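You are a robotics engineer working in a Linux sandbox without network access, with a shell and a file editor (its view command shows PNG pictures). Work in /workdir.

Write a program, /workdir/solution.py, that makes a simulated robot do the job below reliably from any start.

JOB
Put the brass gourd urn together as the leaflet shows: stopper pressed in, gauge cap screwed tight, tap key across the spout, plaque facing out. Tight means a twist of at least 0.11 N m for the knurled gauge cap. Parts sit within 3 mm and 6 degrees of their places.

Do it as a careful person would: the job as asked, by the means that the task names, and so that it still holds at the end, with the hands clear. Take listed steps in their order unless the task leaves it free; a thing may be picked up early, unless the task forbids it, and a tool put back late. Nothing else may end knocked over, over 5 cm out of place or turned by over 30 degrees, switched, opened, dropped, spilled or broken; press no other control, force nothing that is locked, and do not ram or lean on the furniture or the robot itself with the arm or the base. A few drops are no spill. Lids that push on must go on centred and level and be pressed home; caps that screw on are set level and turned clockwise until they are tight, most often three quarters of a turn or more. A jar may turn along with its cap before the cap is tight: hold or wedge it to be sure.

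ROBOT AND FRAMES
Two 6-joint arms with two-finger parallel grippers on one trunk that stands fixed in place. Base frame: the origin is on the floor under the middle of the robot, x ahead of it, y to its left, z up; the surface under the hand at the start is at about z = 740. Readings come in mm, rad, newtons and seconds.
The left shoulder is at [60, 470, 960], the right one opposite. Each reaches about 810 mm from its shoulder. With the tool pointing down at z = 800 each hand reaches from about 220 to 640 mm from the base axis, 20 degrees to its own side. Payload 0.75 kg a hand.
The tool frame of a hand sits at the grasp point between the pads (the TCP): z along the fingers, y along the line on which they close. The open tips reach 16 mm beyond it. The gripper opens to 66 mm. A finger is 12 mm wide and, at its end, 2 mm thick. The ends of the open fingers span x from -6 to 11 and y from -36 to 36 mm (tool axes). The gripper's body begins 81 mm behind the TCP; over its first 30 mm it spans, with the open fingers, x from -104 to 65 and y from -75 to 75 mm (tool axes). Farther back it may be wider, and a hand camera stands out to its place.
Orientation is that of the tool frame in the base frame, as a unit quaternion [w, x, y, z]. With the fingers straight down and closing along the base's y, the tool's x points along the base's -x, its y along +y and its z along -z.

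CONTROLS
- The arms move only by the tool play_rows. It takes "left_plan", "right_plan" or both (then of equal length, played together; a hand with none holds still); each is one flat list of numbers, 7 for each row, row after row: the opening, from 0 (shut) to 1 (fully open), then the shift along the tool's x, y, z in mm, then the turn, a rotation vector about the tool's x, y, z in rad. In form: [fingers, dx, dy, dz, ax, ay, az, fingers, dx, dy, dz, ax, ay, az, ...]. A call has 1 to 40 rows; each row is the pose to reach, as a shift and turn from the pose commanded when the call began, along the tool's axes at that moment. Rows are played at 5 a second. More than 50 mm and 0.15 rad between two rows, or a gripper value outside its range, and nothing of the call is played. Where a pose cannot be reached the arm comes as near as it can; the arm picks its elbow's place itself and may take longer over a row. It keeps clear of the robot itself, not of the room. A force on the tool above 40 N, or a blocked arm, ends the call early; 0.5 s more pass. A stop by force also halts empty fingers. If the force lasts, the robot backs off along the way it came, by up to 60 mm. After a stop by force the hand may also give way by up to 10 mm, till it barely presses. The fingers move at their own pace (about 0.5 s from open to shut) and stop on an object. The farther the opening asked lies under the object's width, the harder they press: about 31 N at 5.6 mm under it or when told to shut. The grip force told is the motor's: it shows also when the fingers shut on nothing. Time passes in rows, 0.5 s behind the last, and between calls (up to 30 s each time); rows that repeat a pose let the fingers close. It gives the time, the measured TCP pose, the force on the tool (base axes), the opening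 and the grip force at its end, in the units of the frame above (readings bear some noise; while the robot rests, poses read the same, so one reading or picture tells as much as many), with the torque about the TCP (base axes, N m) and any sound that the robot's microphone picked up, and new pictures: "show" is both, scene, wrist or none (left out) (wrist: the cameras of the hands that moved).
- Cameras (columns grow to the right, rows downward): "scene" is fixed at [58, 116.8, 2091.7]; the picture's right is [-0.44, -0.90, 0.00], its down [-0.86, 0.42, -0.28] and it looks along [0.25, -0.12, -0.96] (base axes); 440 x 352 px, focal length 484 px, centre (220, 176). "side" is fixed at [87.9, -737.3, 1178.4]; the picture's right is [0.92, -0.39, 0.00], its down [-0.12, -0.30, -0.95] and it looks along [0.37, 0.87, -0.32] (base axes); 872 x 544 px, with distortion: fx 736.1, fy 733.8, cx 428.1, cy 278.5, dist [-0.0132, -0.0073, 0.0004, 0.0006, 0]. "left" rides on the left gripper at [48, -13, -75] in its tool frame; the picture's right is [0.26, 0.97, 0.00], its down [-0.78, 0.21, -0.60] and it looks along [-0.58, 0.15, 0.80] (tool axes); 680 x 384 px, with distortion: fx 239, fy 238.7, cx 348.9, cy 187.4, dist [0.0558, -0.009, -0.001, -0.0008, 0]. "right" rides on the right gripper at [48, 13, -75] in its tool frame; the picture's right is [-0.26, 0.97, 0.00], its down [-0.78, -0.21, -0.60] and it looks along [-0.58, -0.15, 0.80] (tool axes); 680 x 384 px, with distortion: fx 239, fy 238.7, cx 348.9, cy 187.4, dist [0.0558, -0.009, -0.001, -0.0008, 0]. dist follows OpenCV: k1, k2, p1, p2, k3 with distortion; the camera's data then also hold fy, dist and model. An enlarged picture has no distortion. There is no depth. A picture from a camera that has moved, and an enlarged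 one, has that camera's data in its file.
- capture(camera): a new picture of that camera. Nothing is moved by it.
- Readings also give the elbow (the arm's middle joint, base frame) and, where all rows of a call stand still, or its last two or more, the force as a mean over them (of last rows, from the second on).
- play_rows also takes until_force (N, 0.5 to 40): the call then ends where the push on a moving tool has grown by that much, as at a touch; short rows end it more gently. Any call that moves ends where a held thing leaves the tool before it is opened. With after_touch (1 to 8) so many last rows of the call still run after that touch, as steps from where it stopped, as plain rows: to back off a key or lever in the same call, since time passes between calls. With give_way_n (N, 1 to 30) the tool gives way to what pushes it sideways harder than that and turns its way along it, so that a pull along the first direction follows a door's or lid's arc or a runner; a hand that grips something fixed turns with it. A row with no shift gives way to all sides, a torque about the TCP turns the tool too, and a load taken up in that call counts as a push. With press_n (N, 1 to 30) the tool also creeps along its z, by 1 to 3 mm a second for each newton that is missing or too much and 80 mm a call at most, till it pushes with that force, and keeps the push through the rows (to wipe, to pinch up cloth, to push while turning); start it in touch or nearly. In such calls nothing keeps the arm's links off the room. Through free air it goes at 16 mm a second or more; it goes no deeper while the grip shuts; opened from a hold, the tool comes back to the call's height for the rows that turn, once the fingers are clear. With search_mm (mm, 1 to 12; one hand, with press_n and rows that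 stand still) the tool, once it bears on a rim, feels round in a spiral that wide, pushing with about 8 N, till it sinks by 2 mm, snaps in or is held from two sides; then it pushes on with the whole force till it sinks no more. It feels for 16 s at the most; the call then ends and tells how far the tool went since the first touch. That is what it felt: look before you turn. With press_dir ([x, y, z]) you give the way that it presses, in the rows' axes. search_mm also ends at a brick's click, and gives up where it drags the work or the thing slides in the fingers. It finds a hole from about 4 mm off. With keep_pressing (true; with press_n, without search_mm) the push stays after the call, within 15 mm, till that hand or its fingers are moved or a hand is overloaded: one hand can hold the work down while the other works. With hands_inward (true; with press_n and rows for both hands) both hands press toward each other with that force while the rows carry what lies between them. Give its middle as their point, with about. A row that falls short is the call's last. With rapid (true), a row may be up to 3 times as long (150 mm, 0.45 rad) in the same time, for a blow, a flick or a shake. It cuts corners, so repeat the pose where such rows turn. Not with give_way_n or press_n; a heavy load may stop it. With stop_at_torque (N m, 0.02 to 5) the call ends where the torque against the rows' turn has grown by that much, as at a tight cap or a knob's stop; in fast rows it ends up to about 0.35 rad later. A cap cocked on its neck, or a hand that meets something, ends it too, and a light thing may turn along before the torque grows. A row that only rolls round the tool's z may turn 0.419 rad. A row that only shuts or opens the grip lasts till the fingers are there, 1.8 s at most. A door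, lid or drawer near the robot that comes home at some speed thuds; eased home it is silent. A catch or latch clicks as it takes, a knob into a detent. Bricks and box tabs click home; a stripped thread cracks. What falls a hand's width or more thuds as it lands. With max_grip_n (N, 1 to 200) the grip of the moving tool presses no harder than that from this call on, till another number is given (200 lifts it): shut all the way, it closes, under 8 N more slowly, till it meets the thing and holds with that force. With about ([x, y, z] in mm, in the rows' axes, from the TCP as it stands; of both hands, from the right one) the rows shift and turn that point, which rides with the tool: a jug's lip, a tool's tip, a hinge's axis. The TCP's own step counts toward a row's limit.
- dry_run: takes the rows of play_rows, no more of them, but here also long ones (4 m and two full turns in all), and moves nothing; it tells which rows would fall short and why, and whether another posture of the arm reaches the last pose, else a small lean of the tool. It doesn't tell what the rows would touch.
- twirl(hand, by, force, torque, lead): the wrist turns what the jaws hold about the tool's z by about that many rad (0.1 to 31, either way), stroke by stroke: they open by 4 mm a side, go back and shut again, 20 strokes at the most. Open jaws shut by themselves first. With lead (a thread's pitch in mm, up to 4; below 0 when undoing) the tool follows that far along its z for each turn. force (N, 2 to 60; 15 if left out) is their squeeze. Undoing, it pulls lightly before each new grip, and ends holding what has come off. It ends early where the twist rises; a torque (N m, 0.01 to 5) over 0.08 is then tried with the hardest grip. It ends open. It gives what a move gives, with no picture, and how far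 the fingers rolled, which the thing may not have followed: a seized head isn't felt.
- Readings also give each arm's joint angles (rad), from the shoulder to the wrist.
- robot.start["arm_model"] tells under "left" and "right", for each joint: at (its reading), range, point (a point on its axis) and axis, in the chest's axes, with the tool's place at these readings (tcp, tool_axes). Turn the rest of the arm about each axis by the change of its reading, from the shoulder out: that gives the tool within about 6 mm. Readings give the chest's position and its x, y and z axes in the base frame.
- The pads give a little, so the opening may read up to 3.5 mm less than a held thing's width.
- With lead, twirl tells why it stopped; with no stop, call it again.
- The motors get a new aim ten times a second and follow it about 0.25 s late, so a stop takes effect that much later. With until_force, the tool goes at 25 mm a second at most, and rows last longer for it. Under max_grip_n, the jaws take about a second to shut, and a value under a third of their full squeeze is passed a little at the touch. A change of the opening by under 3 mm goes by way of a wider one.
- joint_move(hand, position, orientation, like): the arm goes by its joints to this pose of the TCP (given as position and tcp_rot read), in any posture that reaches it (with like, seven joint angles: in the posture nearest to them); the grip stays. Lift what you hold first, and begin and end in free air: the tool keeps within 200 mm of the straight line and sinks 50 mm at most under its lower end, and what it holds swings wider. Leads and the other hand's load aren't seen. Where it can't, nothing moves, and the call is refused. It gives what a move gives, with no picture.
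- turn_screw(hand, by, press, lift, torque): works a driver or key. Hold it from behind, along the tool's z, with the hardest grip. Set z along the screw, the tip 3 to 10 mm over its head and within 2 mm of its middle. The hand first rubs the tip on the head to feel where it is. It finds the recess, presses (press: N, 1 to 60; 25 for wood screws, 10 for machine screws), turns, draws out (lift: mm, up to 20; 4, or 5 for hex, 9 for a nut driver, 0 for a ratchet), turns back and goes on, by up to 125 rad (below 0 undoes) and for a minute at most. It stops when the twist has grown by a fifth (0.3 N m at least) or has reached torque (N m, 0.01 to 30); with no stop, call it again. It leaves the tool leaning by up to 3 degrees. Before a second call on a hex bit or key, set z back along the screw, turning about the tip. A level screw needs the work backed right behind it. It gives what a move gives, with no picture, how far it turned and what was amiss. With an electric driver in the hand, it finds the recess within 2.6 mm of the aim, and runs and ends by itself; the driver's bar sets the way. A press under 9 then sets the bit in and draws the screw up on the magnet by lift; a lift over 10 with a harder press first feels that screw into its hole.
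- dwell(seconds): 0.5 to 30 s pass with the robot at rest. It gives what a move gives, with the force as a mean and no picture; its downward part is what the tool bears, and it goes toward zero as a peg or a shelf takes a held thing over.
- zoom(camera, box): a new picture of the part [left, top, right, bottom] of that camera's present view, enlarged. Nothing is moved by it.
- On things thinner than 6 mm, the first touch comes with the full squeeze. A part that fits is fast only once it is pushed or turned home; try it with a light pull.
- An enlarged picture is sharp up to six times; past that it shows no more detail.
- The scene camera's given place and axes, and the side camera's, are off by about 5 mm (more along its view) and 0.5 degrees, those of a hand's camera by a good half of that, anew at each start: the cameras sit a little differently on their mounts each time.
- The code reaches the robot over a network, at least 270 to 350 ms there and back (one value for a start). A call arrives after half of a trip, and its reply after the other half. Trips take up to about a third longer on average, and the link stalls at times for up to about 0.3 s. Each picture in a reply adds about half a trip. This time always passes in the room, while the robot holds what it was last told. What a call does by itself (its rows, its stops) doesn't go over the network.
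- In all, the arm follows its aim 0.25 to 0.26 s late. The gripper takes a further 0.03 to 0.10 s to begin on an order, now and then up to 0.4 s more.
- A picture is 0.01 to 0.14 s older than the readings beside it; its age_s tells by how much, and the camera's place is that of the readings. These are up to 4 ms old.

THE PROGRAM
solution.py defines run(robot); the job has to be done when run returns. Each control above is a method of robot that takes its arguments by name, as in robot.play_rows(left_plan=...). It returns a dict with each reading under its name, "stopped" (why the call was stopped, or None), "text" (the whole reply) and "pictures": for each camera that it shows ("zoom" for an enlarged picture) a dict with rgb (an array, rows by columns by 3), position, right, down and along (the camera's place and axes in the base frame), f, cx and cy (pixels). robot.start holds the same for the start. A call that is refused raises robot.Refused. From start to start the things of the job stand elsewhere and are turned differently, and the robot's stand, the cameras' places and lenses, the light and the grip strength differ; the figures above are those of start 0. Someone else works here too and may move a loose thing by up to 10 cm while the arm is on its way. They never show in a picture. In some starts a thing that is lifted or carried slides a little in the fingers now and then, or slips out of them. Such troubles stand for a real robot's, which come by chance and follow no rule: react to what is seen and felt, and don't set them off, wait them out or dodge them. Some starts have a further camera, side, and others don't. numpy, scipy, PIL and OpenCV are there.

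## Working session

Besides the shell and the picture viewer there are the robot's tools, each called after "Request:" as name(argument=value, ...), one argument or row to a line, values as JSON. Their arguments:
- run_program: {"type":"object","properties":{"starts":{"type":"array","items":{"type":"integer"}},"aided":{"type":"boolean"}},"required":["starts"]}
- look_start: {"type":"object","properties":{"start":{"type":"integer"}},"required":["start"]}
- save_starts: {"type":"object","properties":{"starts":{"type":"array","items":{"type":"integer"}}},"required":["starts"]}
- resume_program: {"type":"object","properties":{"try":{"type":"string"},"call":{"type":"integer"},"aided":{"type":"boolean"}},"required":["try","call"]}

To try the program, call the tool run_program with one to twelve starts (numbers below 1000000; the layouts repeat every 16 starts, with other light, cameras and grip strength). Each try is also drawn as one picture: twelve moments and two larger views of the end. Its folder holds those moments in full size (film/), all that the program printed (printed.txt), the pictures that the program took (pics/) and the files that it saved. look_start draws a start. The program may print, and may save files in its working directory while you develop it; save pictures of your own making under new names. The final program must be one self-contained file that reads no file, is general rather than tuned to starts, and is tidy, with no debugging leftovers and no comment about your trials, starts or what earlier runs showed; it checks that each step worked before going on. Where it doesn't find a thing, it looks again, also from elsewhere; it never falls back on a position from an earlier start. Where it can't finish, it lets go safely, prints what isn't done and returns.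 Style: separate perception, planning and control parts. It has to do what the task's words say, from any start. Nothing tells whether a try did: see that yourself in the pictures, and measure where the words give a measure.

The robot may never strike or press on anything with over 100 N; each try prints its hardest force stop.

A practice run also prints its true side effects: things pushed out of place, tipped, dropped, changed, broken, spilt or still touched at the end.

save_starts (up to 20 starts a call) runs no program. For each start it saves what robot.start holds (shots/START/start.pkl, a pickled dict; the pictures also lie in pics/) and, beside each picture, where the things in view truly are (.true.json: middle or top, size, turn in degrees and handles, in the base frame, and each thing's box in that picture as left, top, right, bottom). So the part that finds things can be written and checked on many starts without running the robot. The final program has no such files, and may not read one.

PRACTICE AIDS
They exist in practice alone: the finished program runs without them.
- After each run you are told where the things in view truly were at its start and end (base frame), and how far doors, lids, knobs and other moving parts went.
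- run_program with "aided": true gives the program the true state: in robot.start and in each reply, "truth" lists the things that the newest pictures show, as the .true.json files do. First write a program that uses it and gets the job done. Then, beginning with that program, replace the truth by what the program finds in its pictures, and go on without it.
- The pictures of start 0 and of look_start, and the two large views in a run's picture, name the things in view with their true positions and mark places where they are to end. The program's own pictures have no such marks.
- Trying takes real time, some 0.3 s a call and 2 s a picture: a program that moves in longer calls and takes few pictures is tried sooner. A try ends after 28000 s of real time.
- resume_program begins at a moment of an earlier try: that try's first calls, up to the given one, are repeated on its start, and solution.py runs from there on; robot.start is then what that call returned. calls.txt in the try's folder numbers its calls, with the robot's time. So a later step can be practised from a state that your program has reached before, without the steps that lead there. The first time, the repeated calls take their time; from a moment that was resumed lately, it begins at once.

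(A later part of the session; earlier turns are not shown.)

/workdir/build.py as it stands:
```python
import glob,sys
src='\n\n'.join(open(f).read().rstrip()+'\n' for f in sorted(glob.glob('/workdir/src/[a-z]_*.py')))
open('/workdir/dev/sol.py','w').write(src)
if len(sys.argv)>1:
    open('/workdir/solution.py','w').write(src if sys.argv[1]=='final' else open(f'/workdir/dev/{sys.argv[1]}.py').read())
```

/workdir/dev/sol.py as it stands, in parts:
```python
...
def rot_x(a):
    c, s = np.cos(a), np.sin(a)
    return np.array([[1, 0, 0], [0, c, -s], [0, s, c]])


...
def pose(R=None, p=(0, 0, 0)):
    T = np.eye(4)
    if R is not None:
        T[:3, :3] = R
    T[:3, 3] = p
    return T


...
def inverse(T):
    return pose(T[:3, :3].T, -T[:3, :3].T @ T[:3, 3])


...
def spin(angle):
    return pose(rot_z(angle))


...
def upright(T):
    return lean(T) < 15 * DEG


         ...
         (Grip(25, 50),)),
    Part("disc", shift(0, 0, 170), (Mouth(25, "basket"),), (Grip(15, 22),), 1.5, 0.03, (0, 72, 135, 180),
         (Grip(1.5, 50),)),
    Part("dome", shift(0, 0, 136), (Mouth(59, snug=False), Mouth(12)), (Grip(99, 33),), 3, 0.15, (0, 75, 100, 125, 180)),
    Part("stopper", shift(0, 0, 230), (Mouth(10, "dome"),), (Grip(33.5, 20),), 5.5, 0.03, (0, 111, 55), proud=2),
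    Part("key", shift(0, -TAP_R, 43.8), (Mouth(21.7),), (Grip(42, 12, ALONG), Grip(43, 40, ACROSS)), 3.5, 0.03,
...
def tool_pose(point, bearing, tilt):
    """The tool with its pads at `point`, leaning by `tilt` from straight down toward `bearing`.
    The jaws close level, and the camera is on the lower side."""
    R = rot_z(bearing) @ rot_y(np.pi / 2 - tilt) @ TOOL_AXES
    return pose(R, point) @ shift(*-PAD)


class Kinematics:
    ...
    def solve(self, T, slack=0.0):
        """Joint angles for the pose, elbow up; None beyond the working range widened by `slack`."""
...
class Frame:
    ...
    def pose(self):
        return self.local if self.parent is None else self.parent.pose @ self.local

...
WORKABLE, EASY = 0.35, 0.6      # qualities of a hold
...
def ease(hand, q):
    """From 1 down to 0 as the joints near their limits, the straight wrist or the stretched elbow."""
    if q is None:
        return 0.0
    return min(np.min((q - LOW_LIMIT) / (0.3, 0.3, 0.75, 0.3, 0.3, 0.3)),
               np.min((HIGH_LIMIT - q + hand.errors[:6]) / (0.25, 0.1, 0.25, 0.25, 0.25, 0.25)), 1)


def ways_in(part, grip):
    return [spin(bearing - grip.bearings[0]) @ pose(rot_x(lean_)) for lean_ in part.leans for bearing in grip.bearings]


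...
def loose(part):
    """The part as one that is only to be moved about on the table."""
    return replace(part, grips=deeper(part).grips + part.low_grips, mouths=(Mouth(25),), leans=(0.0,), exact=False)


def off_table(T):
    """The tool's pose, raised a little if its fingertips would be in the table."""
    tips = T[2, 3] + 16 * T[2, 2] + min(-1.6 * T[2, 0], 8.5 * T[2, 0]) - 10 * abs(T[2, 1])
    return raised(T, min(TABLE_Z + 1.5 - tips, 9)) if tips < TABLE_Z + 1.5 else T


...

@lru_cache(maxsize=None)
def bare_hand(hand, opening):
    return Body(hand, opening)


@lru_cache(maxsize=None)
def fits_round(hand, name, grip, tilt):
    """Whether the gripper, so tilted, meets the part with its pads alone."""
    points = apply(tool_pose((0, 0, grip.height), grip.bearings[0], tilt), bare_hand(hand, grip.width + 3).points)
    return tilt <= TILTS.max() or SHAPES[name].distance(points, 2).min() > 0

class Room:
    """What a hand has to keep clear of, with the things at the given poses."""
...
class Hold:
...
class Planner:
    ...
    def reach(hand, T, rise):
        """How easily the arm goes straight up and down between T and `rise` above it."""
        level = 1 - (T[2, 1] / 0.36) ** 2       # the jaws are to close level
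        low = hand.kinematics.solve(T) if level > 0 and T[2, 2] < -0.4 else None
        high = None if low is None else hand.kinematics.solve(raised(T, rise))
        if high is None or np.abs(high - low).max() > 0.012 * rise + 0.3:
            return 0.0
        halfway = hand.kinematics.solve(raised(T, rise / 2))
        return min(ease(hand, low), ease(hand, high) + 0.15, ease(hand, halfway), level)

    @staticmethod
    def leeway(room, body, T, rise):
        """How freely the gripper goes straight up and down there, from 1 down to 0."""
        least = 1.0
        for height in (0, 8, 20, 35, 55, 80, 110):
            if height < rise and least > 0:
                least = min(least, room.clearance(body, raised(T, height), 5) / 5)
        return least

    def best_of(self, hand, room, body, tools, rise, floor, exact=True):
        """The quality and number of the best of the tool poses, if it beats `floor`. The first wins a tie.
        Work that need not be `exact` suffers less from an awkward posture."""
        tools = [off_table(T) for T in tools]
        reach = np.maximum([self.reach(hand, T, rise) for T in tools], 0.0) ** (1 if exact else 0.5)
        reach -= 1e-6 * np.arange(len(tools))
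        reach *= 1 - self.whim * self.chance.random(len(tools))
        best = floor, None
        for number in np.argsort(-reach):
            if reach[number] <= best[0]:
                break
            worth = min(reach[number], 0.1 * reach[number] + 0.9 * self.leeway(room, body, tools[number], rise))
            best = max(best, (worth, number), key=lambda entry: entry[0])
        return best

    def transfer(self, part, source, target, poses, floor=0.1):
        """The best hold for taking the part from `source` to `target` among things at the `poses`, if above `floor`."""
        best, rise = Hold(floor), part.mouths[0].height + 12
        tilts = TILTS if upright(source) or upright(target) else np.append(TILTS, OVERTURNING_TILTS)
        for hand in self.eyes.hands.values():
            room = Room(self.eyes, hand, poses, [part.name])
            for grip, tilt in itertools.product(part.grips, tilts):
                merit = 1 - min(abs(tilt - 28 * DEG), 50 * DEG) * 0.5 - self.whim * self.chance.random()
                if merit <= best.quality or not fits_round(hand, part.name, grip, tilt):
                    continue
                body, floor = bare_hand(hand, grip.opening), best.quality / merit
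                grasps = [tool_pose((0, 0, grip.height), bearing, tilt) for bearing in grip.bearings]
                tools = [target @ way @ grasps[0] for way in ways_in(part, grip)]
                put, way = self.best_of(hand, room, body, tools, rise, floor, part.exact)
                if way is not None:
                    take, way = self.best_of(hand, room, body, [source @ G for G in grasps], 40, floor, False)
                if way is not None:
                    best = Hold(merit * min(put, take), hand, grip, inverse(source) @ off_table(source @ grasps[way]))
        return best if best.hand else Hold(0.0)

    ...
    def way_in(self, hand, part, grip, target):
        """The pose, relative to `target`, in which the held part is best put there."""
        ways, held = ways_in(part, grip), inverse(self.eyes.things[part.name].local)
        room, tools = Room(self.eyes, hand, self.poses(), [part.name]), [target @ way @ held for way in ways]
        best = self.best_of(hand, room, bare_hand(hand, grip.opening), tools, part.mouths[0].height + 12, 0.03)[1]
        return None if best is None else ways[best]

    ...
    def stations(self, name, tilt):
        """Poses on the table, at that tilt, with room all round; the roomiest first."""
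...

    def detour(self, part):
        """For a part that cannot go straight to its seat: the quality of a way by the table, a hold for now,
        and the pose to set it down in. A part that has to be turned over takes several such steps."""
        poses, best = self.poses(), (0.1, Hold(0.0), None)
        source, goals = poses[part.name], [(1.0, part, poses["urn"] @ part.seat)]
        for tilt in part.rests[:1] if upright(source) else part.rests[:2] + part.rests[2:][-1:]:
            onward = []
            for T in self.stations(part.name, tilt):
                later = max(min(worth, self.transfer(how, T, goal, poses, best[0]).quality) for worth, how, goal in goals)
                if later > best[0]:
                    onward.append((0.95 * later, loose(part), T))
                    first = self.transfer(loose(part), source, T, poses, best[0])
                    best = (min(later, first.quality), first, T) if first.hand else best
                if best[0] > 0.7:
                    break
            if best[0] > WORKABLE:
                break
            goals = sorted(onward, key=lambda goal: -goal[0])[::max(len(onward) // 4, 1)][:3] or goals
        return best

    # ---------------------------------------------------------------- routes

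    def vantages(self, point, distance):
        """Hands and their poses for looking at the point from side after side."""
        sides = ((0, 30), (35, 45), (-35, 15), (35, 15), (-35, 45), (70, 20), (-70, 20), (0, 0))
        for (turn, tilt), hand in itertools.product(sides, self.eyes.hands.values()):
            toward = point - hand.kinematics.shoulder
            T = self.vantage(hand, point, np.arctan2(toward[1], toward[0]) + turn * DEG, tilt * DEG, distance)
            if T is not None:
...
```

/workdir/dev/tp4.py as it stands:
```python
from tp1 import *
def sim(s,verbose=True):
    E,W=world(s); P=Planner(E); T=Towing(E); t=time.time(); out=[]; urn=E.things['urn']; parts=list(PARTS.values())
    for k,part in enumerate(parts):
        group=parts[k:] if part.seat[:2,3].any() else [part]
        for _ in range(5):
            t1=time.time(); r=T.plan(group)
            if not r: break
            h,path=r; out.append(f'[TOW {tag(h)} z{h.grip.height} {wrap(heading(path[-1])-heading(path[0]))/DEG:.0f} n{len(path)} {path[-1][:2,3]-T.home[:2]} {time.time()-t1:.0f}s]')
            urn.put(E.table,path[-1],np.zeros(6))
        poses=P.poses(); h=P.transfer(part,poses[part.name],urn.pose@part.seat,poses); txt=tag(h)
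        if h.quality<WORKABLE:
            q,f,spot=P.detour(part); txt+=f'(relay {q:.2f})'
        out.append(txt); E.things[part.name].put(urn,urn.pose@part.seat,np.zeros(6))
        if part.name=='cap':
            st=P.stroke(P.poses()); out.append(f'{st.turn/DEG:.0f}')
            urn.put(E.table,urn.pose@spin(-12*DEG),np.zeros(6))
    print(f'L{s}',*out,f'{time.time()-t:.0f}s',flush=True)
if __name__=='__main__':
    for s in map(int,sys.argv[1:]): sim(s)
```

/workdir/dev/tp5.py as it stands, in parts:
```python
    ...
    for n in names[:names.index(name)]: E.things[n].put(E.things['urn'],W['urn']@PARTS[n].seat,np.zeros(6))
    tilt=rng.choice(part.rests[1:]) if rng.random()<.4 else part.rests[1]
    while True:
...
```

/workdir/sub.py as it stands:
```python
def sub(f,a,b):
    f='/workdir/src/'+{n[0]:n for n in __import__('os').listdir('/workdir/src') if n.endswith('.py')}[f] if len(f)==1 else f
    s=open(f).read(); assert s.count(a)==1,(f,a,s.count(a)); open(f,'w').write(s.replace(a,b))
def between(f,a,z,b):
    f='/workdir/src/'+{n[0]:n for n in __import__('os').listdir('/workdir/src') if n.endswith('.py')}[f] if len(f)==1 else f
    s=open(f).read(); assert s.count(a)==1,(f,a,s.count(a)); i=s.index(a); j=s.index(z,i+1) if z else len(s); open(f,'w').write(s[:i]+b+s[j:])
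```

```bash
cd /workdir && cat src/f_eyes.py; cat dev/rig.py; cat dev/t_run.py; cat res.sh lg.sh
```

```text
# ======================================================================
# Perception III: taking pictures, finding things and keeping track of them
# ======================================================================

TABLE_AREA = (215, 720, -420, 480)
SEEN_SUPPORT, FOUND_SUPPORT = 0.42, 0.52
HOLDERS = {"rack": {"key": shift(0, 0, 4), "tube": shift(100, 0, 4)}, "stand": {"plaque": shift(0, 0, 4)}}
LOOKS = {       # in the order of the search: a point of each thing, and the tint that shows how far round it
    "leaflet": ((0, 0, 0), None, 0), "urn": ((0, 0, 80), "brass", 55), "dome": ((0, 0, 45), "brass", 38),
    "rack": ((50, 0, 21), "dark", 12), "stand": ((0, 0, 14), "dark", 12), "basket": ((0, 0, 30), "plain", 22),
    "disc": ((0, 0, 3), "plain", 22), "stem": ((0, 0, 10), "plain", 21), "stopper": ((0, 0, 15), "brass", 11),
    "cap": ((0, 0, 20), "brass", 10), "key": ((0, 0, 39), "dark", 3), "tube": ((0, 0, 45), None, 0),
    "plaque": ((0, 0, 22), "dark", 2)}


def read_joints(reply, name, kinematics):
    mirror = -1 if name == "left" else 1
    q = np.delete(reply[name + "_joint angles"], 2) * (mirror, 1, 1, mirror, 1, mirror)
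    return kinematics.refine(q, pose(kinematics.tool(q)[:3, :3], reply[name + "_position"]), sigmas(0.15, 0.15, 9, 9))


def levelled(T, height=TABLE_Z):
    return pose(rot_z(heading(T)), (T[0, 3], T[1, 3], height))


def table_grid(step, area=TABLE_AREA):
    x, y = np.meshgrid(np.arange(area[0], area[1], step), np.arange(area[2], area[3], step))
    return np.column_stack([x.ravel(), y.ravel(), np.full(x.size, TABLE_Z)])


def around(point, reach):
    return point[0] - reach, point[0] + reach, point[1] - reach, point[1] + reach


def sweep(view, shape, rest, places, turns, covers):
    """Tries the shape, resting as in `rest`, at all places and turns: the best few base-frame poses."""
    to_camera, rated = inverse(view.camera.pose), []
    distance = np.linalg.norm(apply(to_camera, places), axis=1).mean()
    tolerance = max(2.0 * view.focal / distance, 1.5)
    cells = np.unique((places - places.min(0)) // (0.13 * distance), axis=0, return_inverse=True)[1].ravel()
    for cell in range(cells.max() + 1):
        near = places[cells == cell]
        middle = near.mean(0)
        shifts = ((near - middle) @ to_camera[:3, :3].T).astype(np.float32)
        for turn in turns:
            outline = Outline(view, shape, to_camera @ pose(rot_z(turn), middle) @ rest, covers, samples=100)
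            if outline.count >= 15:
                some = outline.some(70)
                x, y, z = (shifts[:, k, None] + outline.seen[some, k].astype(np.float32) for k in range(3))
                z = view.focal / z
                scores = view.rate(x * z + float(view.centre[0]), y * z + float(view.centre[1]),
                                   outline.normals[some], tolerance)
                rated += [(scores[k], *near[k], turn) for k in np.argsort(-scores)[:12]]
    if not rated:
        return []
    rated = np.array(rated)
    apart = np.column_stack([rated[:, 1:3], 25 * np.cos(rated[:, 4]), 25 * np.sin(rated[:, 4])])
    return [pose(rot_z(rated[k, 4]), rated[k, 1:4]) @ rest for k in distinct_best(rated[:, 0], apart, 14, 5)]


@dataclass
class Guess:
    pose: np.ndarray
    rating: float = 0.0
    match: Match = None

    def differs(self, other, shape):
        """Whether the shape would fill other space in the two poses."""
        return shape.distance(apply(inverse(self.pose) @ other.pose, shape.cloud), 6).max() > 5 or \
            self.pose[:3, 2] @ other.pose[:3, 2] < 0


class Eyes:
    """Keeps the belief about hands and things up to date from pictures."""

    def __init__(self, robot):
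        self.robot, self.belief, start = robot, Belief(), robot.start
        self.table = Frame(self.belief, None, np.eye(4), np.zeros(6))
        self.things = {name: Thing(self.belief, name) for name in SHAPES}
        self.overhead = Frame(self.belief, None, camera_pose(start["pictures"]["scene"]), sigmas(5, 10, 0.5, 0.5))
        self.hands, self.mounts, self.clutter = {}, {}, np.zeros((0, 3))
        self.ground = np.zeros((0, 2))      # places that are known to be on the table
        for name, side in (("left", 1), ("right", -1)):
            kinematics = Kinematics(np.add(start["chest position"], (60, 470 * side, 0)))
            hand = self.hands[name] = Hand(self.belief, name, kinematics, read_joints(start, name, kinematics))
            self.mounts[name] = inverse(hand.pose) @ camera_pose(start["pictures"][name])
            hand.camera = Frame(self.belief, hand, self.mounts[name], sigmas(2.6, 5, 0.3, 0.3))
        for holder, stowed in HOLDERS.items():
            for name, T in stowed.items():
                self.stow(self.things[name], self.things[holder], T)
        self.lettering = np.array([0.0, 3.0])   # evidence that the plaque's front, and its top, are rightly told

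    def known(self):
        return [thing for thing in self.things.values()
                if thing.known and (not isinstance(thing.parent, Thing) or thing.parent.known)]

    def covers(self, camera, without=()):
        """All that may hide something from the camera, in its axes."""
        found = [(thing.shape, thing.pose) for thing in self.known() if thing not in without]
        for hand in self.hands.values():
            if hand.camera is camera:
                found += [(shape, hand.pose @ T) for shape, T in hand.pieces()[:2] if hand not in without]
            else:
                found += [(shape, hand.pose @ T) for shape, T in hand.pieces()] + [(hand.limbs(), np.eye(4))]
        back = inverse(camera.pose)
        return [(shape, back @ T) for shape, T in found]

    # ---------------------------------------------------------------- pictures

    def from_above(self, area=TABLE_AREA):
        """The scene camera's picture, four times enlarged where it shows the area."""
        whole = self.robot.capture(camera="scene")["pictures"]["scene"]
        view, (height, width) = View(whole, self.overhead), whole["rgb"].shape[:2]
        places = table_grid(20, (area[0] + 25, area[1] + 40, area[2] + 40, area[3] - 40))
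        pixels = view.project(apply(inverse(self.overhead.pose), np.vstack([places, places + 150 * UP])))
        big = cv2.resize(whole["rgb"], None, fx=4, fy=4, interpolation=cv2.INTER_CUBIC).astype(np.float32)
        gains = [1.0]
        for column, row in np.unique(pixels[view.inside(pixels)] // (width / 4, height / 4), axis=0):
            box_ = [int(v) for v in np.array([column, row, column + 1, row + 1]) * (width, height, width, height) / 4]
            tile = self.robot.zoom(camera="scene", box=box_)["pictures"]["zoom"]
            scale = 4 * whole["f"] / tile["f"]
            offset = 4 * np.array([whole["cx"], whole["cy"]]) - 0.5 - scale * (np.array([tile["cx"], tile["cy"]]) - 0.5)
            placed = cv2.warpAffine(tile["rgb"], np.column_stack([scale * np.eye(2), offset]), big.shape[1::-1],
                                    borderMode=cv2.BORDER_REPLICATE)
            part = slice(4 * box_[1], 4 * box_[3]), slice(4 * box_[0], 4 * box_[2])
            unclipped = np.maximum(big[part], placed[part]).max(2) < 250
            gains.append(big[part][unclipped].mean() / placed[part][unclipped].mean())
            big[part] = placed[part] * gains[-1]
        rgb = np.clip(big / max(gains) + 0.5, 0, 255).astype(np.uint8)
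        return View({"rgb": rgb, **{key: 4 * whole[key] for key in ("f", "cx", "cy")}}, self.overhead)

    def from_hand(self, hand, points=None, margin=12):
        """A picture of the hand's camera, enlarged on the base-frame points."""
        lens = self.robot.start["pictures"][hand.name]
        size = np.array(lens["rgb"].shape[1::-1], float)
        low, high = np.zeros(2), size
        if points is not None:
            seen = apply(inverse(hand.camera.pose), points)
            depth = np.maximum(seen[:, 2:], 40)
            pixels = np.clip(seen[:, :2] / depth * lens["f"] + (lens["cx"], lens["cy"]), 0, size)
            half = size * np.clip(((np.ptp(pixels, axis=0) / 2 + margin * lens["f"] / depth.mean()) / size).max(),
                                  max(0.11 * lens["f"] / depth.mean(), 0.1), 0.5)
            middle = np.clip((pixels.min(0) + pixels.max(0)) / 2, half, size - half)
            low, high = middle - half, middle + half
        picture = self.robot.zoom(camera=hand.name, box=[round(v) for v in (*low, *high)])["pictures"]["zoom"]
        read = camera_pose(picture) @ inverse(self.mounts[hand.name])
        hand.read(hand.kinematics.refine(hand.q, read, sigmas(0.1, 0.1, 0.05, 0.05)))
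        hand.age()
        return View(picture, hand.camera)

    # ---------------------------------------------------------------- tracking

    def check(self, view, thing, needed=SEEN_SUPPORT):
        """Measures the thing in the view. True: seen; False: not where it should be; None: hidden."""
        expected, J = self.belief.relation(view.camera, thing)
        match = best_match(view, thing.shape, expected, J @ self.belief.cov @ J.T, self.covers(view.camera, [thing]),
                           thing.mishaps)
        if match is None or match.support < needed:
            return match and (False if match.outline.length > 2.5 * thing.shape.radius else None)
        thing.loosen(match.mishap)
        self.belief.observe(view.camera, thing, match.anchor, match.info, match.pull)
        if thing.name == "plaque":
            self.read_plaque(view, thing, match.pose)
        return True

    def read_plaque(self, view, plaque, T):
        """Tells the plaque's lettered face (its -y) from its plain back, and the heavy upper line of its text
        from the light lower one. Turns its frame round, or over, if need be."""
        middle = plaque.shape.centre
        eye = inverse(T)[:3, 3] - middle
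        side, facing = np.sign(eye[1]), abs(unit(eye)[1])
        if view.focal * facing / np.linalg.norm(eye) < 0.8 or facing < 0.3:
            return
        x, z = np.meshgrid(np.arange(-18, 18.1, 0.5), np.arange(-16, 16.1, 0.5))
        seen = apply(T, middle + np.stack([x, np.full(x.shape, 3.5 * side), z], -1))
        pixels = view.project(seen)
        shown = view.inside(pixels) & uncovered(seen.reshape(-1, 3), self.covers(view.camera, [plaque])).reshape(x.shape)
        shown = cv2.erode(shown.astype(np.uint8), np.ones((7, 7), np.uint8)) > 0
        if shown.mean() < 0.35:
            return
        yellow = view.sample(view.lab, pixels) @ np.array([1, -0.5, 1], np.float32)
        strokes = cv2.morphologyEx(yellow, cv2.MORPH_TOPHAT, np.ones((9, 9), np.uint8)) + 0.01
        lettered, both = np.clip(np.log(strokes[shown].mean() / 2.0), -1, 1), shown & shown[::-1] & (z > 0)
        self.lettering[0] -= side * lettered
        if lettered > 0.3 and both.mean() > 0.25:
            self.lettering[1] += np.clip(2 * np.log(strokes[both].mean() / strokes[both[::-1]].mean()), -1, 1)
        for evidence, R in zip(self.lettering, (rot_z(np.pi), rot_y(np.pi))):
            if evidence < 0:
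                plaque.reframe(pose(R, middle) @ shift(*-middle))
        self.lettering = np.abs(self.lettering)

    def look(self, hand, wanted=(), points=None):
        """Takes a picture with the hand and measures all that shows in it; tells how the wanted things fared."""
        view = self.from_hand(hand, points)
        if points is None and hand.held is None:
            self.check_fingers(view, hand)
        return self.measure(view, wanted)

    def measure(self, view, wanted=(), without=None):
        outcome = {}
        for thing in sorted(self.known(), key=lambda thing: -thing.shape.radius):
            if thing in wanted:
                outcome[thing] = self.check(view, thing)
            elif thing.name != "leaflet" and thing is not without and self.shows_well(view, thing):
                self.check(view, thing, needed=0.55)
        return [outcome.get(thing) for thing in wanted]

    def shows_well(self, view, thing):
        T = self.belief.relation(view.camera, thing)[0]
        return Outline(view, thing.shape, T, self.covers(view.camera, [thing]), samples=100).extent > 250

    def check_fingers(self, view, hand):
        """Measures where the hand's camera sits, by the fingers in its picture."""
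        expected, J = self.belief.relation(view.camera, hand)
        match = best_match(view, Jaws(hand.opening), expected, J @ self.belief.cov @ J.T, [])
        if match is None or match.support < 0.6:
            return False
        damping = np.linalg.inv(np.eye(6) + match.info @ np.diag(sigmas(0.4, 0.4, 0.4, 0.4) ** 2))
        self.belief.observe(view.camera, hand, match.anchor, damping @ match.info, damping @ match.pull)
        return True

    # ---------------------------------------------------------------- handling

    def gripped(self, thing, hand, grip):
        """Notes that the fingers have centred the thing between them and that it now rides with the hand."""
        thing.hand_to(hand)
        thing.local[1, 3] -= apply(thing.local, (0, 0, grip.height))[1]
        thing.loosen(thing.doubt(np.array([0.8, 0.5, 0.8, 1.2 * DEG, 2 * DEG, 1.2 * DEG]), hand.pose @ shift(*PAD)))
        hand.held, hand.grip, hand.load = thing, grip, PARTS[thing.name].mass
        hand.read(hand.q)
        hand.strain(1.0)
        self.dangling(hand)

    @staticmethod
    def dangling(hand):
        """Notes that the held thing may slide down or swivel between the pads."""
        thing, pads = hand.held, hand.pose @ shift(*PAD)
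        slide = thing.doubt(sigmas(0.2, 4, 0.2, 0), shift(*pads[:3, 3]))
        swivel = thing.doubt(np.array([1.5, 0.7, 1.5, 2.5 * DEG, 8 * DEG, 2.5 * DEG]), pads)
        thing.doubts, thing.mishaps = 0, [(slide, -1.0), (2.5 * slide + swivel, -2.5)]

    def released(self, hand, in_urn):
        """Notes that the held thing now stands in its seat or on the table. One that is laid down may roll off."""
        thing = hand.held
        if in_urn:
            self.seat(thing, thing.pose)
        elif upright(thing.pose):
            self.stand(thing, levelled(thing.pose), 2, 0 if thing.shape.round else 4)
        else:
            self.mislaid(thing)
        self.emptied(hand)

    def lost(self, hand):
        """Notes that the held thing has left the hand: for its seat or its holder if it was over it,
        else for the table."""
        thing = hand.held
        below = [(parent, T) for parent, T in self.homes(thing) if np.linalg.norm((T - thing.pose)[:2, 3]) < 15]
        if below:
            self.housed(thing, *below[0])
        else:
            self.mislaid(thing)
        self.emptied(hand)

    def homes(self, thing):
        """The places off the table where the thing may stand, each with what it belongs to."""
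        places = [("urn", PARTS[thing.name].seat)] if thing.name in PARTS else []
        places += [(holder, stowed[thing.name]) for holder, stowed in HOLDERS.items() if thing.name in stowed]
        return [(self.things[name], self.things[name].pose @ T) for name, T in places]
< truncated lines 269-340 >
...at T in the base frame, good to `sigma` and fixed to `frame`."""
        expected, about = inverse(view.camera.pose) @ T, adjoint(inverse(T) @ shift(*apply(T, shape.centre)))
        J = adjoint(inverse(T)) @ (frame.jacobian() - view.camera.jacobian())
        covers = self.covers(view.camera, [thing for thing in self.known() if thing.shape is shape])
        return best_match(view, shape, expected, J @ self.belief.cov @ J.T + about @ np.diag(sigma ** 2) @ about.T, covers)

    def guesses(self, view, name, area, tilts=(0,)):
        """Where on the table the view may show the thing, resting at one of the tilts; the likeliest first."""
        thing, found = self.things[name], []
        carried = [solid.moved(other.local) for other in self.things.values() if other.parent is thing and other.known
                   for solid in other.shape.solids]
        shape = Shape(thing.shape.solids + carried, step=8) if carried else thing.shape
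        for tilt in tilts:
            rest = shape.resting(tilt) if tilt else np.eye(4)
            point, endless = apply(rest, LOOKS[name][0]), shape.round and tilt % 180 == 0
            turns = [0.0] if endless else np.arange(0, 2 * np.pi, min(5 / shape.radius, 0.15))
            if name == "leaflet":
                area, turns = (560, 820, -200, 300), np.arange(-25, 26, 1.5) * DEG
            places, covers = self.free_places(view, name, area, point[2]), self.covers(view.camera, [thing])
            sigma = sigmas(3, *(1.5, 4) if tilt else (0.3, 0.1), 0 if endless else 3)
            for T in sweep(view, shape, shift(*-point[:2], 0) @ rest, places, turns, covers) if len(places) else ():
                match = self.match_at(view, shape, self.table, T, sigma)
                if match:
                    shown = match.outline.count / Outline(view, shape, match.pose).count
                    found.append(Guess(T, match.support * min(shown + 0.2, 1), match))
        return sorted(found, key=lambda guess: -guess.rating)

    def find(self, view, name, area=TABLE_AREA):
        """Searches the table for the upright thing, and takes it into the belief if it shows."""
        thing = self.things[name]
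        for guess in self.guesses(view, name, area)[:1]:
            if guess.rating > FOUND_SUPPORT:
                self.stand(thing, guess.pose, 40, 0 if thing.shape.round else 20)
                self.belief.observe(view.camera, thing, guess.match.anchor, guess.match.info, guess.match.pull)
        return thing.known

    def weigh(self, view, thing, guesses):
        """Lets the view bear on rival guesses at the thing's pose, and sorts them. Tells whether it shows the best."""
        held = isinstance(thing.parent, Hand)
        for guess in guesses:
            sigma = sigmas(3, 3, 5, 3) if held else sigmas(3, 0.3, 0.1, 4) if upright(guess.pose) else sigmas(3, 1.5, 5, 4)
            match = guess.match = self.match_at(view, thing.shape, thing.parent, guess.pose, sigma)
            guess.rating += (match.support - 0.45) * min(match.outline.length / 5, 60) if match else 0
            if match and match.support > SEEN_SUPPORT:
                T = view.camera.pose @ match.pose
                sunk = TABLE_Z - apply(T, thing.shape.cloud)[:, 2].min()
                guess.pose = T if held else levelled(T) if upright(guess.pose) else raised(T, sunk)
        guesses.sort(key=lambda guess: -guess.rating)
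        return guesses[0].match is not None

    def find_again(self, view, name):
        """Searches first round the place where the thing was last seen, then all over."""
        last = self.things[name].pose[:3, 3]
        return bool(last.any()) and self.find(view, name, around(last, 135)) or self.find(view, name)

    @staticmethod
    def stow(thing, holder, T):
        """Notes that the thing stands loosely in a holder."""
        turn = {"key": 4, "plaque": 2}.get(thing.name, 0)
        thing.put(holder, T, sigmas(0.8, 0.4, 1.2, turn))
        thing.known, thing.mishaps = True, [(thing.doubt(sigmas(1.5, 2, 2, 2 * turn)), -4.0)]

    def note_clutter(self, view):
        """Takes colourful patches that belong to nothing known for low obstacles."""
        mask, back = view.tints["colourful"].astype(np.uint8), inverse(view.camera.pose)
        for thing in self.known():
            hull = cv2.convexHull(view.project(apply(back, thing.cloud())).astype(np.int32))
            cv2.polylines(cv2.fillConvexPoly(mask, hull, 0), [hull], True, 0, 15)
        mask = cv2.morphologyEx(mask, cv2.MORPH_OPEN, np.ones((5, 5), np.uint8))
        places = table_grid(5.0) + 12 * UP
        pixels = view.project(apply(back, places))
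        keep = view.inside(pixels)
        self.clutter = places[keep][mask[tuple(pixels[keep].astype(int).T[::-1])] > 0]
        points = np.vstack([thing.cloud() for thing in self.known()])
        self.ground = np.vstack([self.ground, points[points[:, 2] < TABLE_Z + 8, :2][::5]])
# dev wrapper: logging, overlays, checkpoints, recording for replay
import sys; sys.path.insert(0,'/workdir/dev')
import sol
from sol import *
import dv, pickle, os, time, json, traceback, functools
np.set_printoptions(suppress=True,precision=1,linewidth=220)
OUT=open('log.txt','w',buffering=1) if '/runs/' in os.getcwd() else sys.stdout
class S: active=None; calls=0; depth=0; job=None; truth={}; t=0; views=0; ops=[]; inside=0; record=True; overlays=True; fresh={}
def log(*a): print(f'{S.calls:4d} '+' '*S.depth+' '.join(' '.join(map(str,a)).split()).replace('[ ','[').replace(' ]',']'),file=OUT)
class Rec:
    def __init__(s,r): s._r=r; s.start=r.start; s.Refused=r.Refused
    def __getattr__(s,n):
        if n.startswith('_'): raise AttributeError(n)
        def f(**k):
            S.calls+=1; r=getattr(s._r,n)(**k); S.t=r.get('t',S.t)
            if r.get('truth'):
                S.fresh={t['name'].split()[-1]:t for t in r['truth'] if 'gift' not in t['name']}; S.truth.update(S.fresh)
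            if n in('zoom','capture'):
                (key,p),=r['pictures'].items(); f=os.path.abspath(f'p{S.calls:04d}.png'); cv2.imwrite(f,p['rgb'],[cv2.IMWRITE_PNG_COMPRESSION,1])
                S.ops.append(('pic',S.calls,key,f,{a:b for a,b in p.items() if a!='rgb'},S.fresh if r.get('truth') else {}))
            if r.get('stopped'): log('STOPPED',r['stopped'])
            extra={k:v for k,v in r.items() if any(w in k for w in ('sound','short','heard'))}
            if extra: log('EXTRA',extra)
            return r
        return f
    def __getstate__(s): return dict(start={k:v for k,v in s.start.items()})
    def __setstate__(s,d): s.__dict__.update(d)
def six(T): v=to_six(T); return f'{v[:3]}{v[3:]/DEG}'
def flush():
    by={}
    for v,n,m in dv.LOG: by.setdefault(id(v),(v,[]))[1].append((n,m))
    for v,ms in by.values() if S.overlays else ():
        cv2.imwrite(f'{S.overlays if isinstance(S.overlays,str) else "."}/v{S.calls:04d}.jpg',dv.draw(v,ms)[...,::-1])
    txt=' '.join(f'{n}{m.support:.2f}'.replace('0.','.')+'!'*int(m.mishap.any()) if m else f'{n}-' for _,n,m in dv.LOG); dv.LOG.clear(); return txt
def wrapm(cls,name,after=None,quiet=False):
    f=getattr(cls,name)
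    @functools.wraps(f)
    def g(self,*a,**k):
        if not quiet: log(name,*[getattr(x,'name',None) or (f'{x.hand.name} q{x.quality:.2f} tilt{np.arccos(-x.grasp[2,2])/DEG:.0f} turn{x.turn/DEG:.0f}' if isinstance(x,Hold) and x.hand else f'{x:.2f}' if isinstance(x,float) else '') for x in a]); S.depth+=1
        try: r=f(self,*a,**k)
        except Exception as e:
            if not quiet and not getattr(e,'told',0): log('!!',repr(e)); e.told=1
            raise
        finally: S.depth-=not quiet
        if after: after(self,r,*a,**k)
        return r
    setattr(cls,name,g)
def enc(x):
    if isinstance(x,Thing): return ('T',x.name)
    if isinstance(x,Hand): return ('H',x.name)
    if isinstance(x,View): return ('V',)
    if isinstance(x,(list,tuple)) and (not x or isinstance(x[0],Thing)): return ('L',[t.name for t in x])
    return ('X',x)
def record(cls,name):
    raw=cls.__dict__[name]; static=isinstance(raw,staticmethod); f=getattr(cls,name)
    def g(self,*a,**k):
        if not S.inside and S.record: S.ops.append(('op',S.calls,name,enc(self) if cls is Hand else None,[enc(x) for x in a],{n:enc(x) for n,x in k.items()}))
        S.inside+=1
        try: return f(*a,**k) if static else f(self,*a,**k)
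        finally: S.inside-=1
    setattr(cls,name,g)
def true_centre(t):
    c=np.array(t['centre'],float)
    return c-rot_z(t['yaw']*DEG)@(6.5,-28.5,74) if t['name'].endswith('urn') else c
def error(E,t):
    """estimate minus truth, relative to the urn where near it"""
    if t.name not in S.fresh or 'urn' not in S.truth or t.name not in PARTS: return None
    c=apply(t.pose,(0,0,t.shape.high[2]/2)); u=E.things['urn'].pose[:3,3]
    return (c-u)-(true_centre(S.fresh[t.name])-true_centre(S.truth['urn'])) if np.linalg.norm((c-u)[:2])<125 else None
def rel(E,t):
    p=PARTS.get(t.name)
    if not p: return ''
    D=inverse(E.things['urn'].pose@p.seat)@t.pose; s=''
    if np.linalg.norm(D[:2,3])<25: s=f' seat{D[:3,3]}{np.round(to_six(D)[3:]/DEG if not t.shape.round else (D[:2,2]/DEG)).astype(int)}'
    if isinstance(t.parent,Hand): s+=f' in{np.round(apply(t.local,(0,0,t.parent.grip.height))-PAD).astype(int)} t{np.arctan2(-t.local[0,2],-t.local[2,2])/DEG:.0f}/{t.local[1,2]/DEG:.0f}'
    e=error(E,t)
    return s+('' if e is None else f' e{e}')
def after_look(E,r,hand,wanted=(),points=None):
    b=getattr(S,'before',None); d=to_six(inverse(b)@hand.pose)
    log('look' if not wanted or hand is S.active else 'OTHER',flush(),f'dH{np.linalg.norm(d[:3]):.1f}',rel(E,wanted[0]) if wanted else '')
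def after_pic(E,r,hand,*a,**k): S.before=hand.pose.copy()
for n in('look','gripped','released','lost','mislaid','seat','wrung','from_above','check','find','note_clutter','housed','dangling'): record(Eyes,n)
record(Hand,'strain')
wrapm(Arm,'take',lambda A,r,*a: S.ops.append(('take',S.calls,A.hand.name,A.hand.q.copy(),A.hand.opening)),True)
wrapm(Eyes,'look',after_look,True); wrapm(Eyes,'from_hand',after_pic,True)
wrapm(Eyes,'find',lambda E,r,v,n,*a,**k: log('find',n,r,E.things[n].pose[:3,3],f'{heading(E.things[n].pose)/DEG:.0f}',' '.join(f'{m.support:.2f}' for _,_,m in dv.LOG[-5:] if m)) if not r or S.calls>40 else None,True)
wrapm(Eyes,'note_clutter',lambda *a: log('above',flush()) if S.calls>40 else flush(),True)
wrapm(Thing,'reframe',lambda t,r,T: log('plaque turned','round' if T[2,2]>0 else 'over'),True)
def after_weigh(E,r,view,thing,gs):
    best=gs[0].match; dv.LOG[:]=[x for x in dv.LOG if x[1]!=thing.name or x[2] is best]; flush(); t=S.truth.get(thing.name)
    log('weigh',' | '.join(f'{g.rating:.0f} s{g.match.support if g.match else 0:.2f} l{lean(g.pose)/DEG:.0f} h{np.arctan2(g.pose[1,2],g.pose[0,2])/DEG:.0f}' for g in gs[:4]),apply(gs[0].pose,thing.shape.centre),'true',t and (t['centre'],t['tilt']))
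wrapm(Eyes,'weigh',after_weigh,True)
wrapm(Planner,'detour',lambda P,r,p: log(f'detour {r[0]:.2f}',r[2] is not None and (r[2][:2,3],f'lean{lean(r[2])/DEG:.0f}')),True)
wrapm(Arm,'settle',lambda A,r,*a,**k: log('settle',r) if np.linalg.norm(r[:2])>1.2 or abs(r[2])>2.4 else None,True)
for n in ('pick','pinch','insert','release','set_aside','tow','press','screw_cap','free_hands','inspect','leave','survey','fetch','put_down','search','identify','regain','read_plaque','calibrate'):
    if hasattr(Job,n) and n!='pinch': wrapm(Job,n)
_see=Job.see
def see(self,hand,*a,**k): S.active=hand; return _see(self,hand,*a,**k)
Job.see=see
wrapm(Job,'lower',lambda J,r,*a,**k: log(f'lowered {r:.1f}'),True)
_sink=Arm.sink
def sink(A,point,goal):
    tr=[]; f=lambda: tr.append(f'{(apply(A.hand.pose,point)-goal)[2]:.0f}:{A.borne(point):.1f}'); f()
    def slide(*a,**k): r=Arm.slide(A,*a,**k); f(); return r
    A.slide=slide
    try: _sink(A,point,goal)
    finally: del A.slide; log('sink',*tr)
Arm.sink=sink
wrapm(Job,'finish',lambda J,r,p: log('DONE',p.name,rel(J.eyes,J.things[p.name])) if p.name in J.done else None,True)
wrapm(Job,'wring',lambda J,r,h: log(f'wring {r[1]*100:.0f} {r[0]/DEG:.0f} h{J.height_of(PARTS["cap"]):.1f}',f'true{(S.truth["cap"]["yaw"]-S.truth["urn"]["yaw"])%360:.0f}' if 'cap' in S.truth else ''),True)
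wrapm(Job,'pinch',lambda J,r,t,h,*a: log('pinched',t.name,h.hand.opening) if abs(h.hand.opening-h.grip.width)>2.5 else None,True)
wrapm(Towing,'plan',lambda P,r,*a: r and log(f'tow plan turn {wrap(heading(r[1][-1])-heading(r[1][0]))/DEG:.0f} to',r[1][-1][:2,3],f'{heading(r[1][-1])/DEG:.0f}',r[0].grip.height),True)
_adv=Job.advance
def advance(self):
    pickle.dump((self,S.calls,S.ops,S.truth),open(f'state_{S.calls}.pkl','wb'))
    if S.calls>=S.stop or self.setbacks>=S.patience or S.until(self): log('dev stop'); raise KeyboardInterrupt
    try: return _adv(self)
    except Exception as e:
        if not getattr(e,'told',0): log('!!',repr(e))
        raise
Job.advance=advance
def load(robot,path):
    job,S.calls,S.ops,S.truth=pickle.load(open(path,'rb')); r=job.eyes.robot; r._r=robot; r.Refused=robot.Refused
    upgrade(job)
    return job
def upgrade(job):
    for t in job.things.values():
        t.shape=SHAPES[t.name]
        if not hasattr(job,'misfits'): job.misfits=0; job.eyes.lettering=np.array([job.eyes.lettering,3.])
        if not hasattr(t,'mishaps'): t.mishaps=[] if t.mishap is None else [(t.mishap,t.odds)]
def main(robot,state=None,stop=99999,patience=5,until=lambda job: False,before=None):
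    job=load(robot,state) if state else Job(Rec(robot)); t=time.time(); S.stop,S.patience,S.until=stop,job.setbacks+patience,until
    if before: before(job)
    try: job.work()
    except KeyboardInterrupt: pass
    except Exception: traceback.print_exc(file=OUT); print(traceback.format_exc()[-120:])
    pickle.dump((job.eyes.robot.start,S.ops),open('ops.pkl','wb'))
    log('end',f'sim {S.t} real {time.time()-t:.0f} setbacks {job.setbacks} left',[p for p in PARTS if p not in job.done]); return job
import sys; sys.path.insert(0,'/workdir/dev')
import rig
def run(robot): rig.main(robot)
#!/bin/bash
# res.sh RUN_START CALL [python kwargs]: make solution.py resume from that checkpoint
d=/workdir/runs/$(printf %03d $((10#${1%_*})))_start${1#*_}
ls $d/state_$2.pkl >/dev/null || ls $d | grep state | tr '\n' ' '
cat > /workdir/dev/t_res.py <<F
import sys; sys.path.insert(0,'/workdir/dev')
import rig
def run(robot): rig.main(robot,'$d/state_$2.pkl',$3)
F
cd /workdir; python build.py t_res; basename $d
#!/bin/bash
# lg.sh RUN_START from to : compact log;  lg.sh RUN_START : outline only
f=/workdir/runs/$(printf %03d $((10#${1%_*})))_start${1#*_}/log.txt
if [ -z "$2" ]; then grep -v -E "^ *[0-9]+ +(look|sink|OTHER|lowered|release|insert|fetch|calibrate|wring|settle|read_plaque|press)" $f | sed -E 's/ +/ /g; s/^ //; s/ turn0//; s/pick //; s/Setback//' | cut -c1-${W:-140} | paste -s -d'|'
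else awk -v a=$2 -v b=${3:-99999} '$1+0>=a && $1+0<=b' $f | sed -E 's/ +/ /g; s/^ //' | cut -c1-${W:-150}; fi
```

```bash
cd /workdir && python - <<'E'
from sub import *
between('g','    def detour(self, part):','    # ---------------------------------------------------------------- routes','''    def detour(self, part):
        """For a part that cannot go straight to its seat: the quality of a way by the table, a hold for now,
        and the pose to set it down in. A part that has to be turned over takes several such steps."""
        poses, best = self.poses(), (0.1, Hold(0.0), None)
        source, goals = poses[part.name], [(1.0, part, poses["urn"] @ part.seat)]
        for tilt in part.rests[:1 if upright(source) else 2]:
            onward = []
            for T in self.stations(part.name, tilt):
                if best[0] > (0.7 if upright(source) else 0.45):
                    break
                first = self.transfer(loose(part), source, T, poses, best[0])
                if first.hand or len(onward) < 3 and upright(T):
                    later = max(min(worth, self.transfer(how, T, goal, poses, best[0]).quality)
                                for worth, how, goal in goals)
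                    onward.append((0.95 * later, loose(part), T))
                    if min(later, first.quality) > best[0]:
                        best = min(later, first.quality), first, T
            if best[0] > 0.25:
                break
            goals = sorted(onward, key=lambda goal: -goal[0])[:3] or goals
        return best

''')
sub('b','(0, 72, 135, 180)','(0, 135, 180, 72)')
E
python build.py t_run; (timeout 500 python dev/tp5.py 1 18 > /tmp/a.txt &  timeout 500 python dev/tp4.py > /tmp/b.txt; wait); cat /tmp/a.txt; cat /tmp/b.txt | cut -c1-220
```

```text
L7 stem 97 at [392. 144.] head 126: fit l.65/t58@136 0s
L8 basket 90 at [ 417. -148.] head -36: r.49/t100@25>l90(0.49) fit l.75/t45@49 56s
L7 disc 135 at [445. 240.] head 22: fit NONE 33s
L12 dome 75 at [610.   8.] head -26: fit NONE 3s
L4 stopper 111 at [488. 209.] head -138: fit NONE 24s
L1 key 180 at [ 482. -120.] head -108: r.55/t135@14>l92(0.55) r.78/t53@14>l0(0.78) fit r1.00/t28@39.5 22s
L8 tube 90 at [454. 127.] head 114: l.65/t58@79>l0(0.65) fit r.88/t49@79 4s
L0 cap 90 at [ 548. -154.] head -176: fit r.72/t49@20 1s
L2 plaque -90 at [308. 178.] head 167: fit NONE 36s
L10 stem 97 at [ 373. -246.] head 99: r.56/t100@136>l97(0.56) fit r.74/t58@136 6s
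L13 basket 90 at [ 564. -109.] head -161: r.14/t80@25>l90(0.14) fit l.65/t58@49 48s
L7 disc 135 at [288.  87.] head 146: fit NONE 220s
L3 dome 75 at [581.  80.] head -118: l.22/t90@96>l75(0.22) fit l.31/t53@96 12s
L4 stopper 111 at [ 563. -219.] head -5: fit NONE 23s
```

```bash
cd /workdir && python - <<'E'
from sub import *
between('g','    def detour(self, part):','    # ---------------------------------------------------------------- routes','''    def detour(self, part):
        """For a part that cannot go straight to its seat: the quality of a way by the table, a hold for now,
        and the pose to set it down in. A part that has to be turned over takes several such steps."""
        poses, best = self.poses(), (0.1, Hold(0.0), None)
        source, goals = poses[part.name], [(1.0, part, poses["urn"] @ part.seat)]
        for tilt in part.rests[:1] if upright(source) else part.rests[:3]:
            onward = []
            for T in self.stations(part.name, tilt):
                later = max(min(worth, self.transfer(how, T, goal, poses, best[0]).quality) for worth, how, goal in goals)
                if later > best[0]:
                    onward.append((0.95 * later, loose(part), T))
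                    first = self.transfer(loose(part), source, T, poses, best[0])
                    best = (min(later, first.quality), first, T) if first.hand else best
                if best[0] > (0.7 if upright(source) else 0.45):
                    break
            if best[0] > (WORKABLE if tilt else 0.25):
                break
            goals = sorted(onward, key=lambda goal: -goal[0])[::max(len(onward) // 4, 1)][:3] or goals
        return best

''')
sub('b','(0, 135, 180, 72)','(0, 72, 135, 180)')
sub('b','(0, 111, 55)','(0, 55, 111)')
sub('g','''def ways_in(part, grip):
    return [spin(bearing - grip.bearings[0]) @ pose(rot_x(lean_)) for lean_ in part.leans for bearing in grip.bearings]
''','''@lru_cache(maxsize=None)
def ways_in(leans, grip):
    """The poses, relative to its seat, in which a part is as good as in the seat itself."""
    return np.array([spin(bearing - grip.bearings[0]) @ pose(rot_x(lean_)) for lean_ in leans for bearing in grip.bearings])


@lru_cache(maxsize=None)
def grasps_of(grip, tilt):
    return np.array([tool_pose((0, 0, grip.height), bearing, tilt) for bearing in grip.bearings])
''')
sub('g','''        level = 1 - (T[2, 1] / 0.36) ** 2       # the jaws are to close level
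        low = hand.kinematics.solve(T) if level > 0 and T[2, 2] < -0.4 else None
''','''        low = hand.kinematics.solve(T)
''')
sub('g','''        return min(ease(hand, low), ease(hand, high) + 0.15, ease(hand, halfway), level)
''','''        return max(min(ease(hand, low), ease(hand, high) + 0.15, ease(hand, halfway)), 0.0)
''')
sub('g','''        tools = [off_table(T) for T in tools]
        reach = np.maximum([self.reach(hand, T, rise) for T in tools], 0.0) ** (1 if exact else 0.5)
        reach -= 1e-6 * np.arange(len(tools))
''','''        reach = (1 - (tools[:, 2, 1] / 0.36) ** 2).clip(0) * (tools[:, 2, 2] < -0.4)     # jaws level, from above
        for number in np.flatnonzero(reach):
            reach[number] = min(reach[number], self.reach(hand, off_table(tools[number]), rise))
        reach = reach ** (1 if exact else 0.5) - 1e-6 * np.arange(len(tools))
''')
sub('g','''            worth = min(reach[number], 0.1 * reach[number] + 0.9 * self.leeway(room, body, tools[number], rise))
''','''            leeway = self.leeway(room, body, off_table(tools[number]), rise)
            worth = min(reach[number], 0.1 * reach[number] + 0.9 * leeway)
''')
between('g','''                body, floor = bare_hand(hand, grip.opening), best.quality / merit''','''        return best if best.hand''','''                body, floor, grasps = bare_hand(hand, grip.opening), best.quality / merit, grasps_of(grip, tilt)
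                ends = [(target @ ways_in(part.leans, grip) @ grasps[0], rise, part.exact), (source @ grasps, 40, False)]
                found = {}
                for end in (0, 1) if upright(source) else (1, 0):       # the one that is less likely to work first
                    tools, height, exact = ends[end]
                    found[end] = self.best_of(hand, room, body, tools, height, floor, exact)
                    if found[end][1] is None:
                        break
                else:
                    (put, _), (take, way) = found[0], found[1]
                    best = Hold(merit * min(put, take), hand, grip, inverse(source) @ off_table(source @ grasps[way]))
''')
sub('g','''        ways, held = ways_in(part, grip), inverse(self.eyes.things[part.name].local)
        room, tools = Room(self.eyes, hand, self.poses(), [part.name]), [target @ way @ held for way in ways]
''','''        ways, held = ways_in(part.leans, grip), inverse(self.eyes.things[part.name].local)
        room, tools = Room(self.eyes, hand, self.poses(), [part.name]), target @ ways @ held
''')
E
sed -i 's/tilt=rng.choice(part.rests\[1:\]) if rng.random()<.4 else part.rests\[1\]/tilt=rng.choice({"stem":[97],"basket":[90,90,180],"disc":[135,180,180],"dome":[75,100],"stopper":[111,111,55],"key":[92,92,180],"tube":[90],"cap":[90,90,180],"plaque":[90,-90]}[name])/' dev/tp5.py
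python build.py t_run; (timeout 400 python -u dev/tp5.py 1 18 > /tmp/a.txt &  timeout 400 python -u dev/tp4.py > /tmp/b.txt; wait); cat /tmp/a.txt; cat /tmp/b.txt | cut -c1-220
```

```text
L7 stem 97 at [329. 224.] head -69: l.74/t58@62>l0(0.74) fit l.78/t49@136 0s
L8 basket 90 at [289. 127.] head 130: l.49/t80@25>l90(0.49) fit l.61/t63@49 2s
L4 disc 180 at [548. -98.] head 42: fit NONE 73s
L8 dome 75 at [ 417. -148.] head -36: fit r.91/t38@96 0s
L7 stopper 111 at [375.  -7.] head -149: r.50/t70@28>l55(0.50) fit r.82/t45@28.0 1s
L4 key 92 at [335. 235.] head 21: fit l.74/t58@39.5 0s
L15 tube 90 at [319.  62.] head 117: fit l.23/t58@79 3s
L7 cap 180 at [ 592. -230.] head 156: r.46/t135@20>l90(0.46) fit r.82/t49@20 2s
L11 plaque -90 at [ 482. -120.] head 72: fit NONE 11s
L5 stem 97 at [345. 151.] head -134: l.49/t90@136>l97(0.49) l.69/t63@62>l0(0.69) fit l.82/t45@136 3s
L13 basket 90 at [571. 181.] head -57: l.56/t120@25>l90(0.56) fit l.65/t58@49 1s
L3 disc 180 at [ 373. -246.] head 99: r.53/t142@2>l135(0.53) r.50/t110@2>l72(0.50) fit l.91/t38@13.5 63s
L14 dome 100 at [ 564. -109.] head -161: fit r.61/t58@96 0s
L10 stopper 111 at [444. 197.] head -30: l.44/t90@28>l55(0.44) fit l.64/t63@28.0 16s
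L3 key 180 at [288.  87.] head 146: l.56/t152@38>l180(0.49) l.49/t142@14>l92(0.49) fit l.72/t58@39.5 44s
L6 tube 90 at [561. 193.] head -81: l.49/t110@79>l90(0.49) l.74/t58@79>l0(0.74) fit r1.00/t28@79 5s
L1 cap 90 at [ 541. -144.] head 8: fit NONE 7s
L13 plaque -90 at [ 561. -168.] head 115: fit NONE 43s
```

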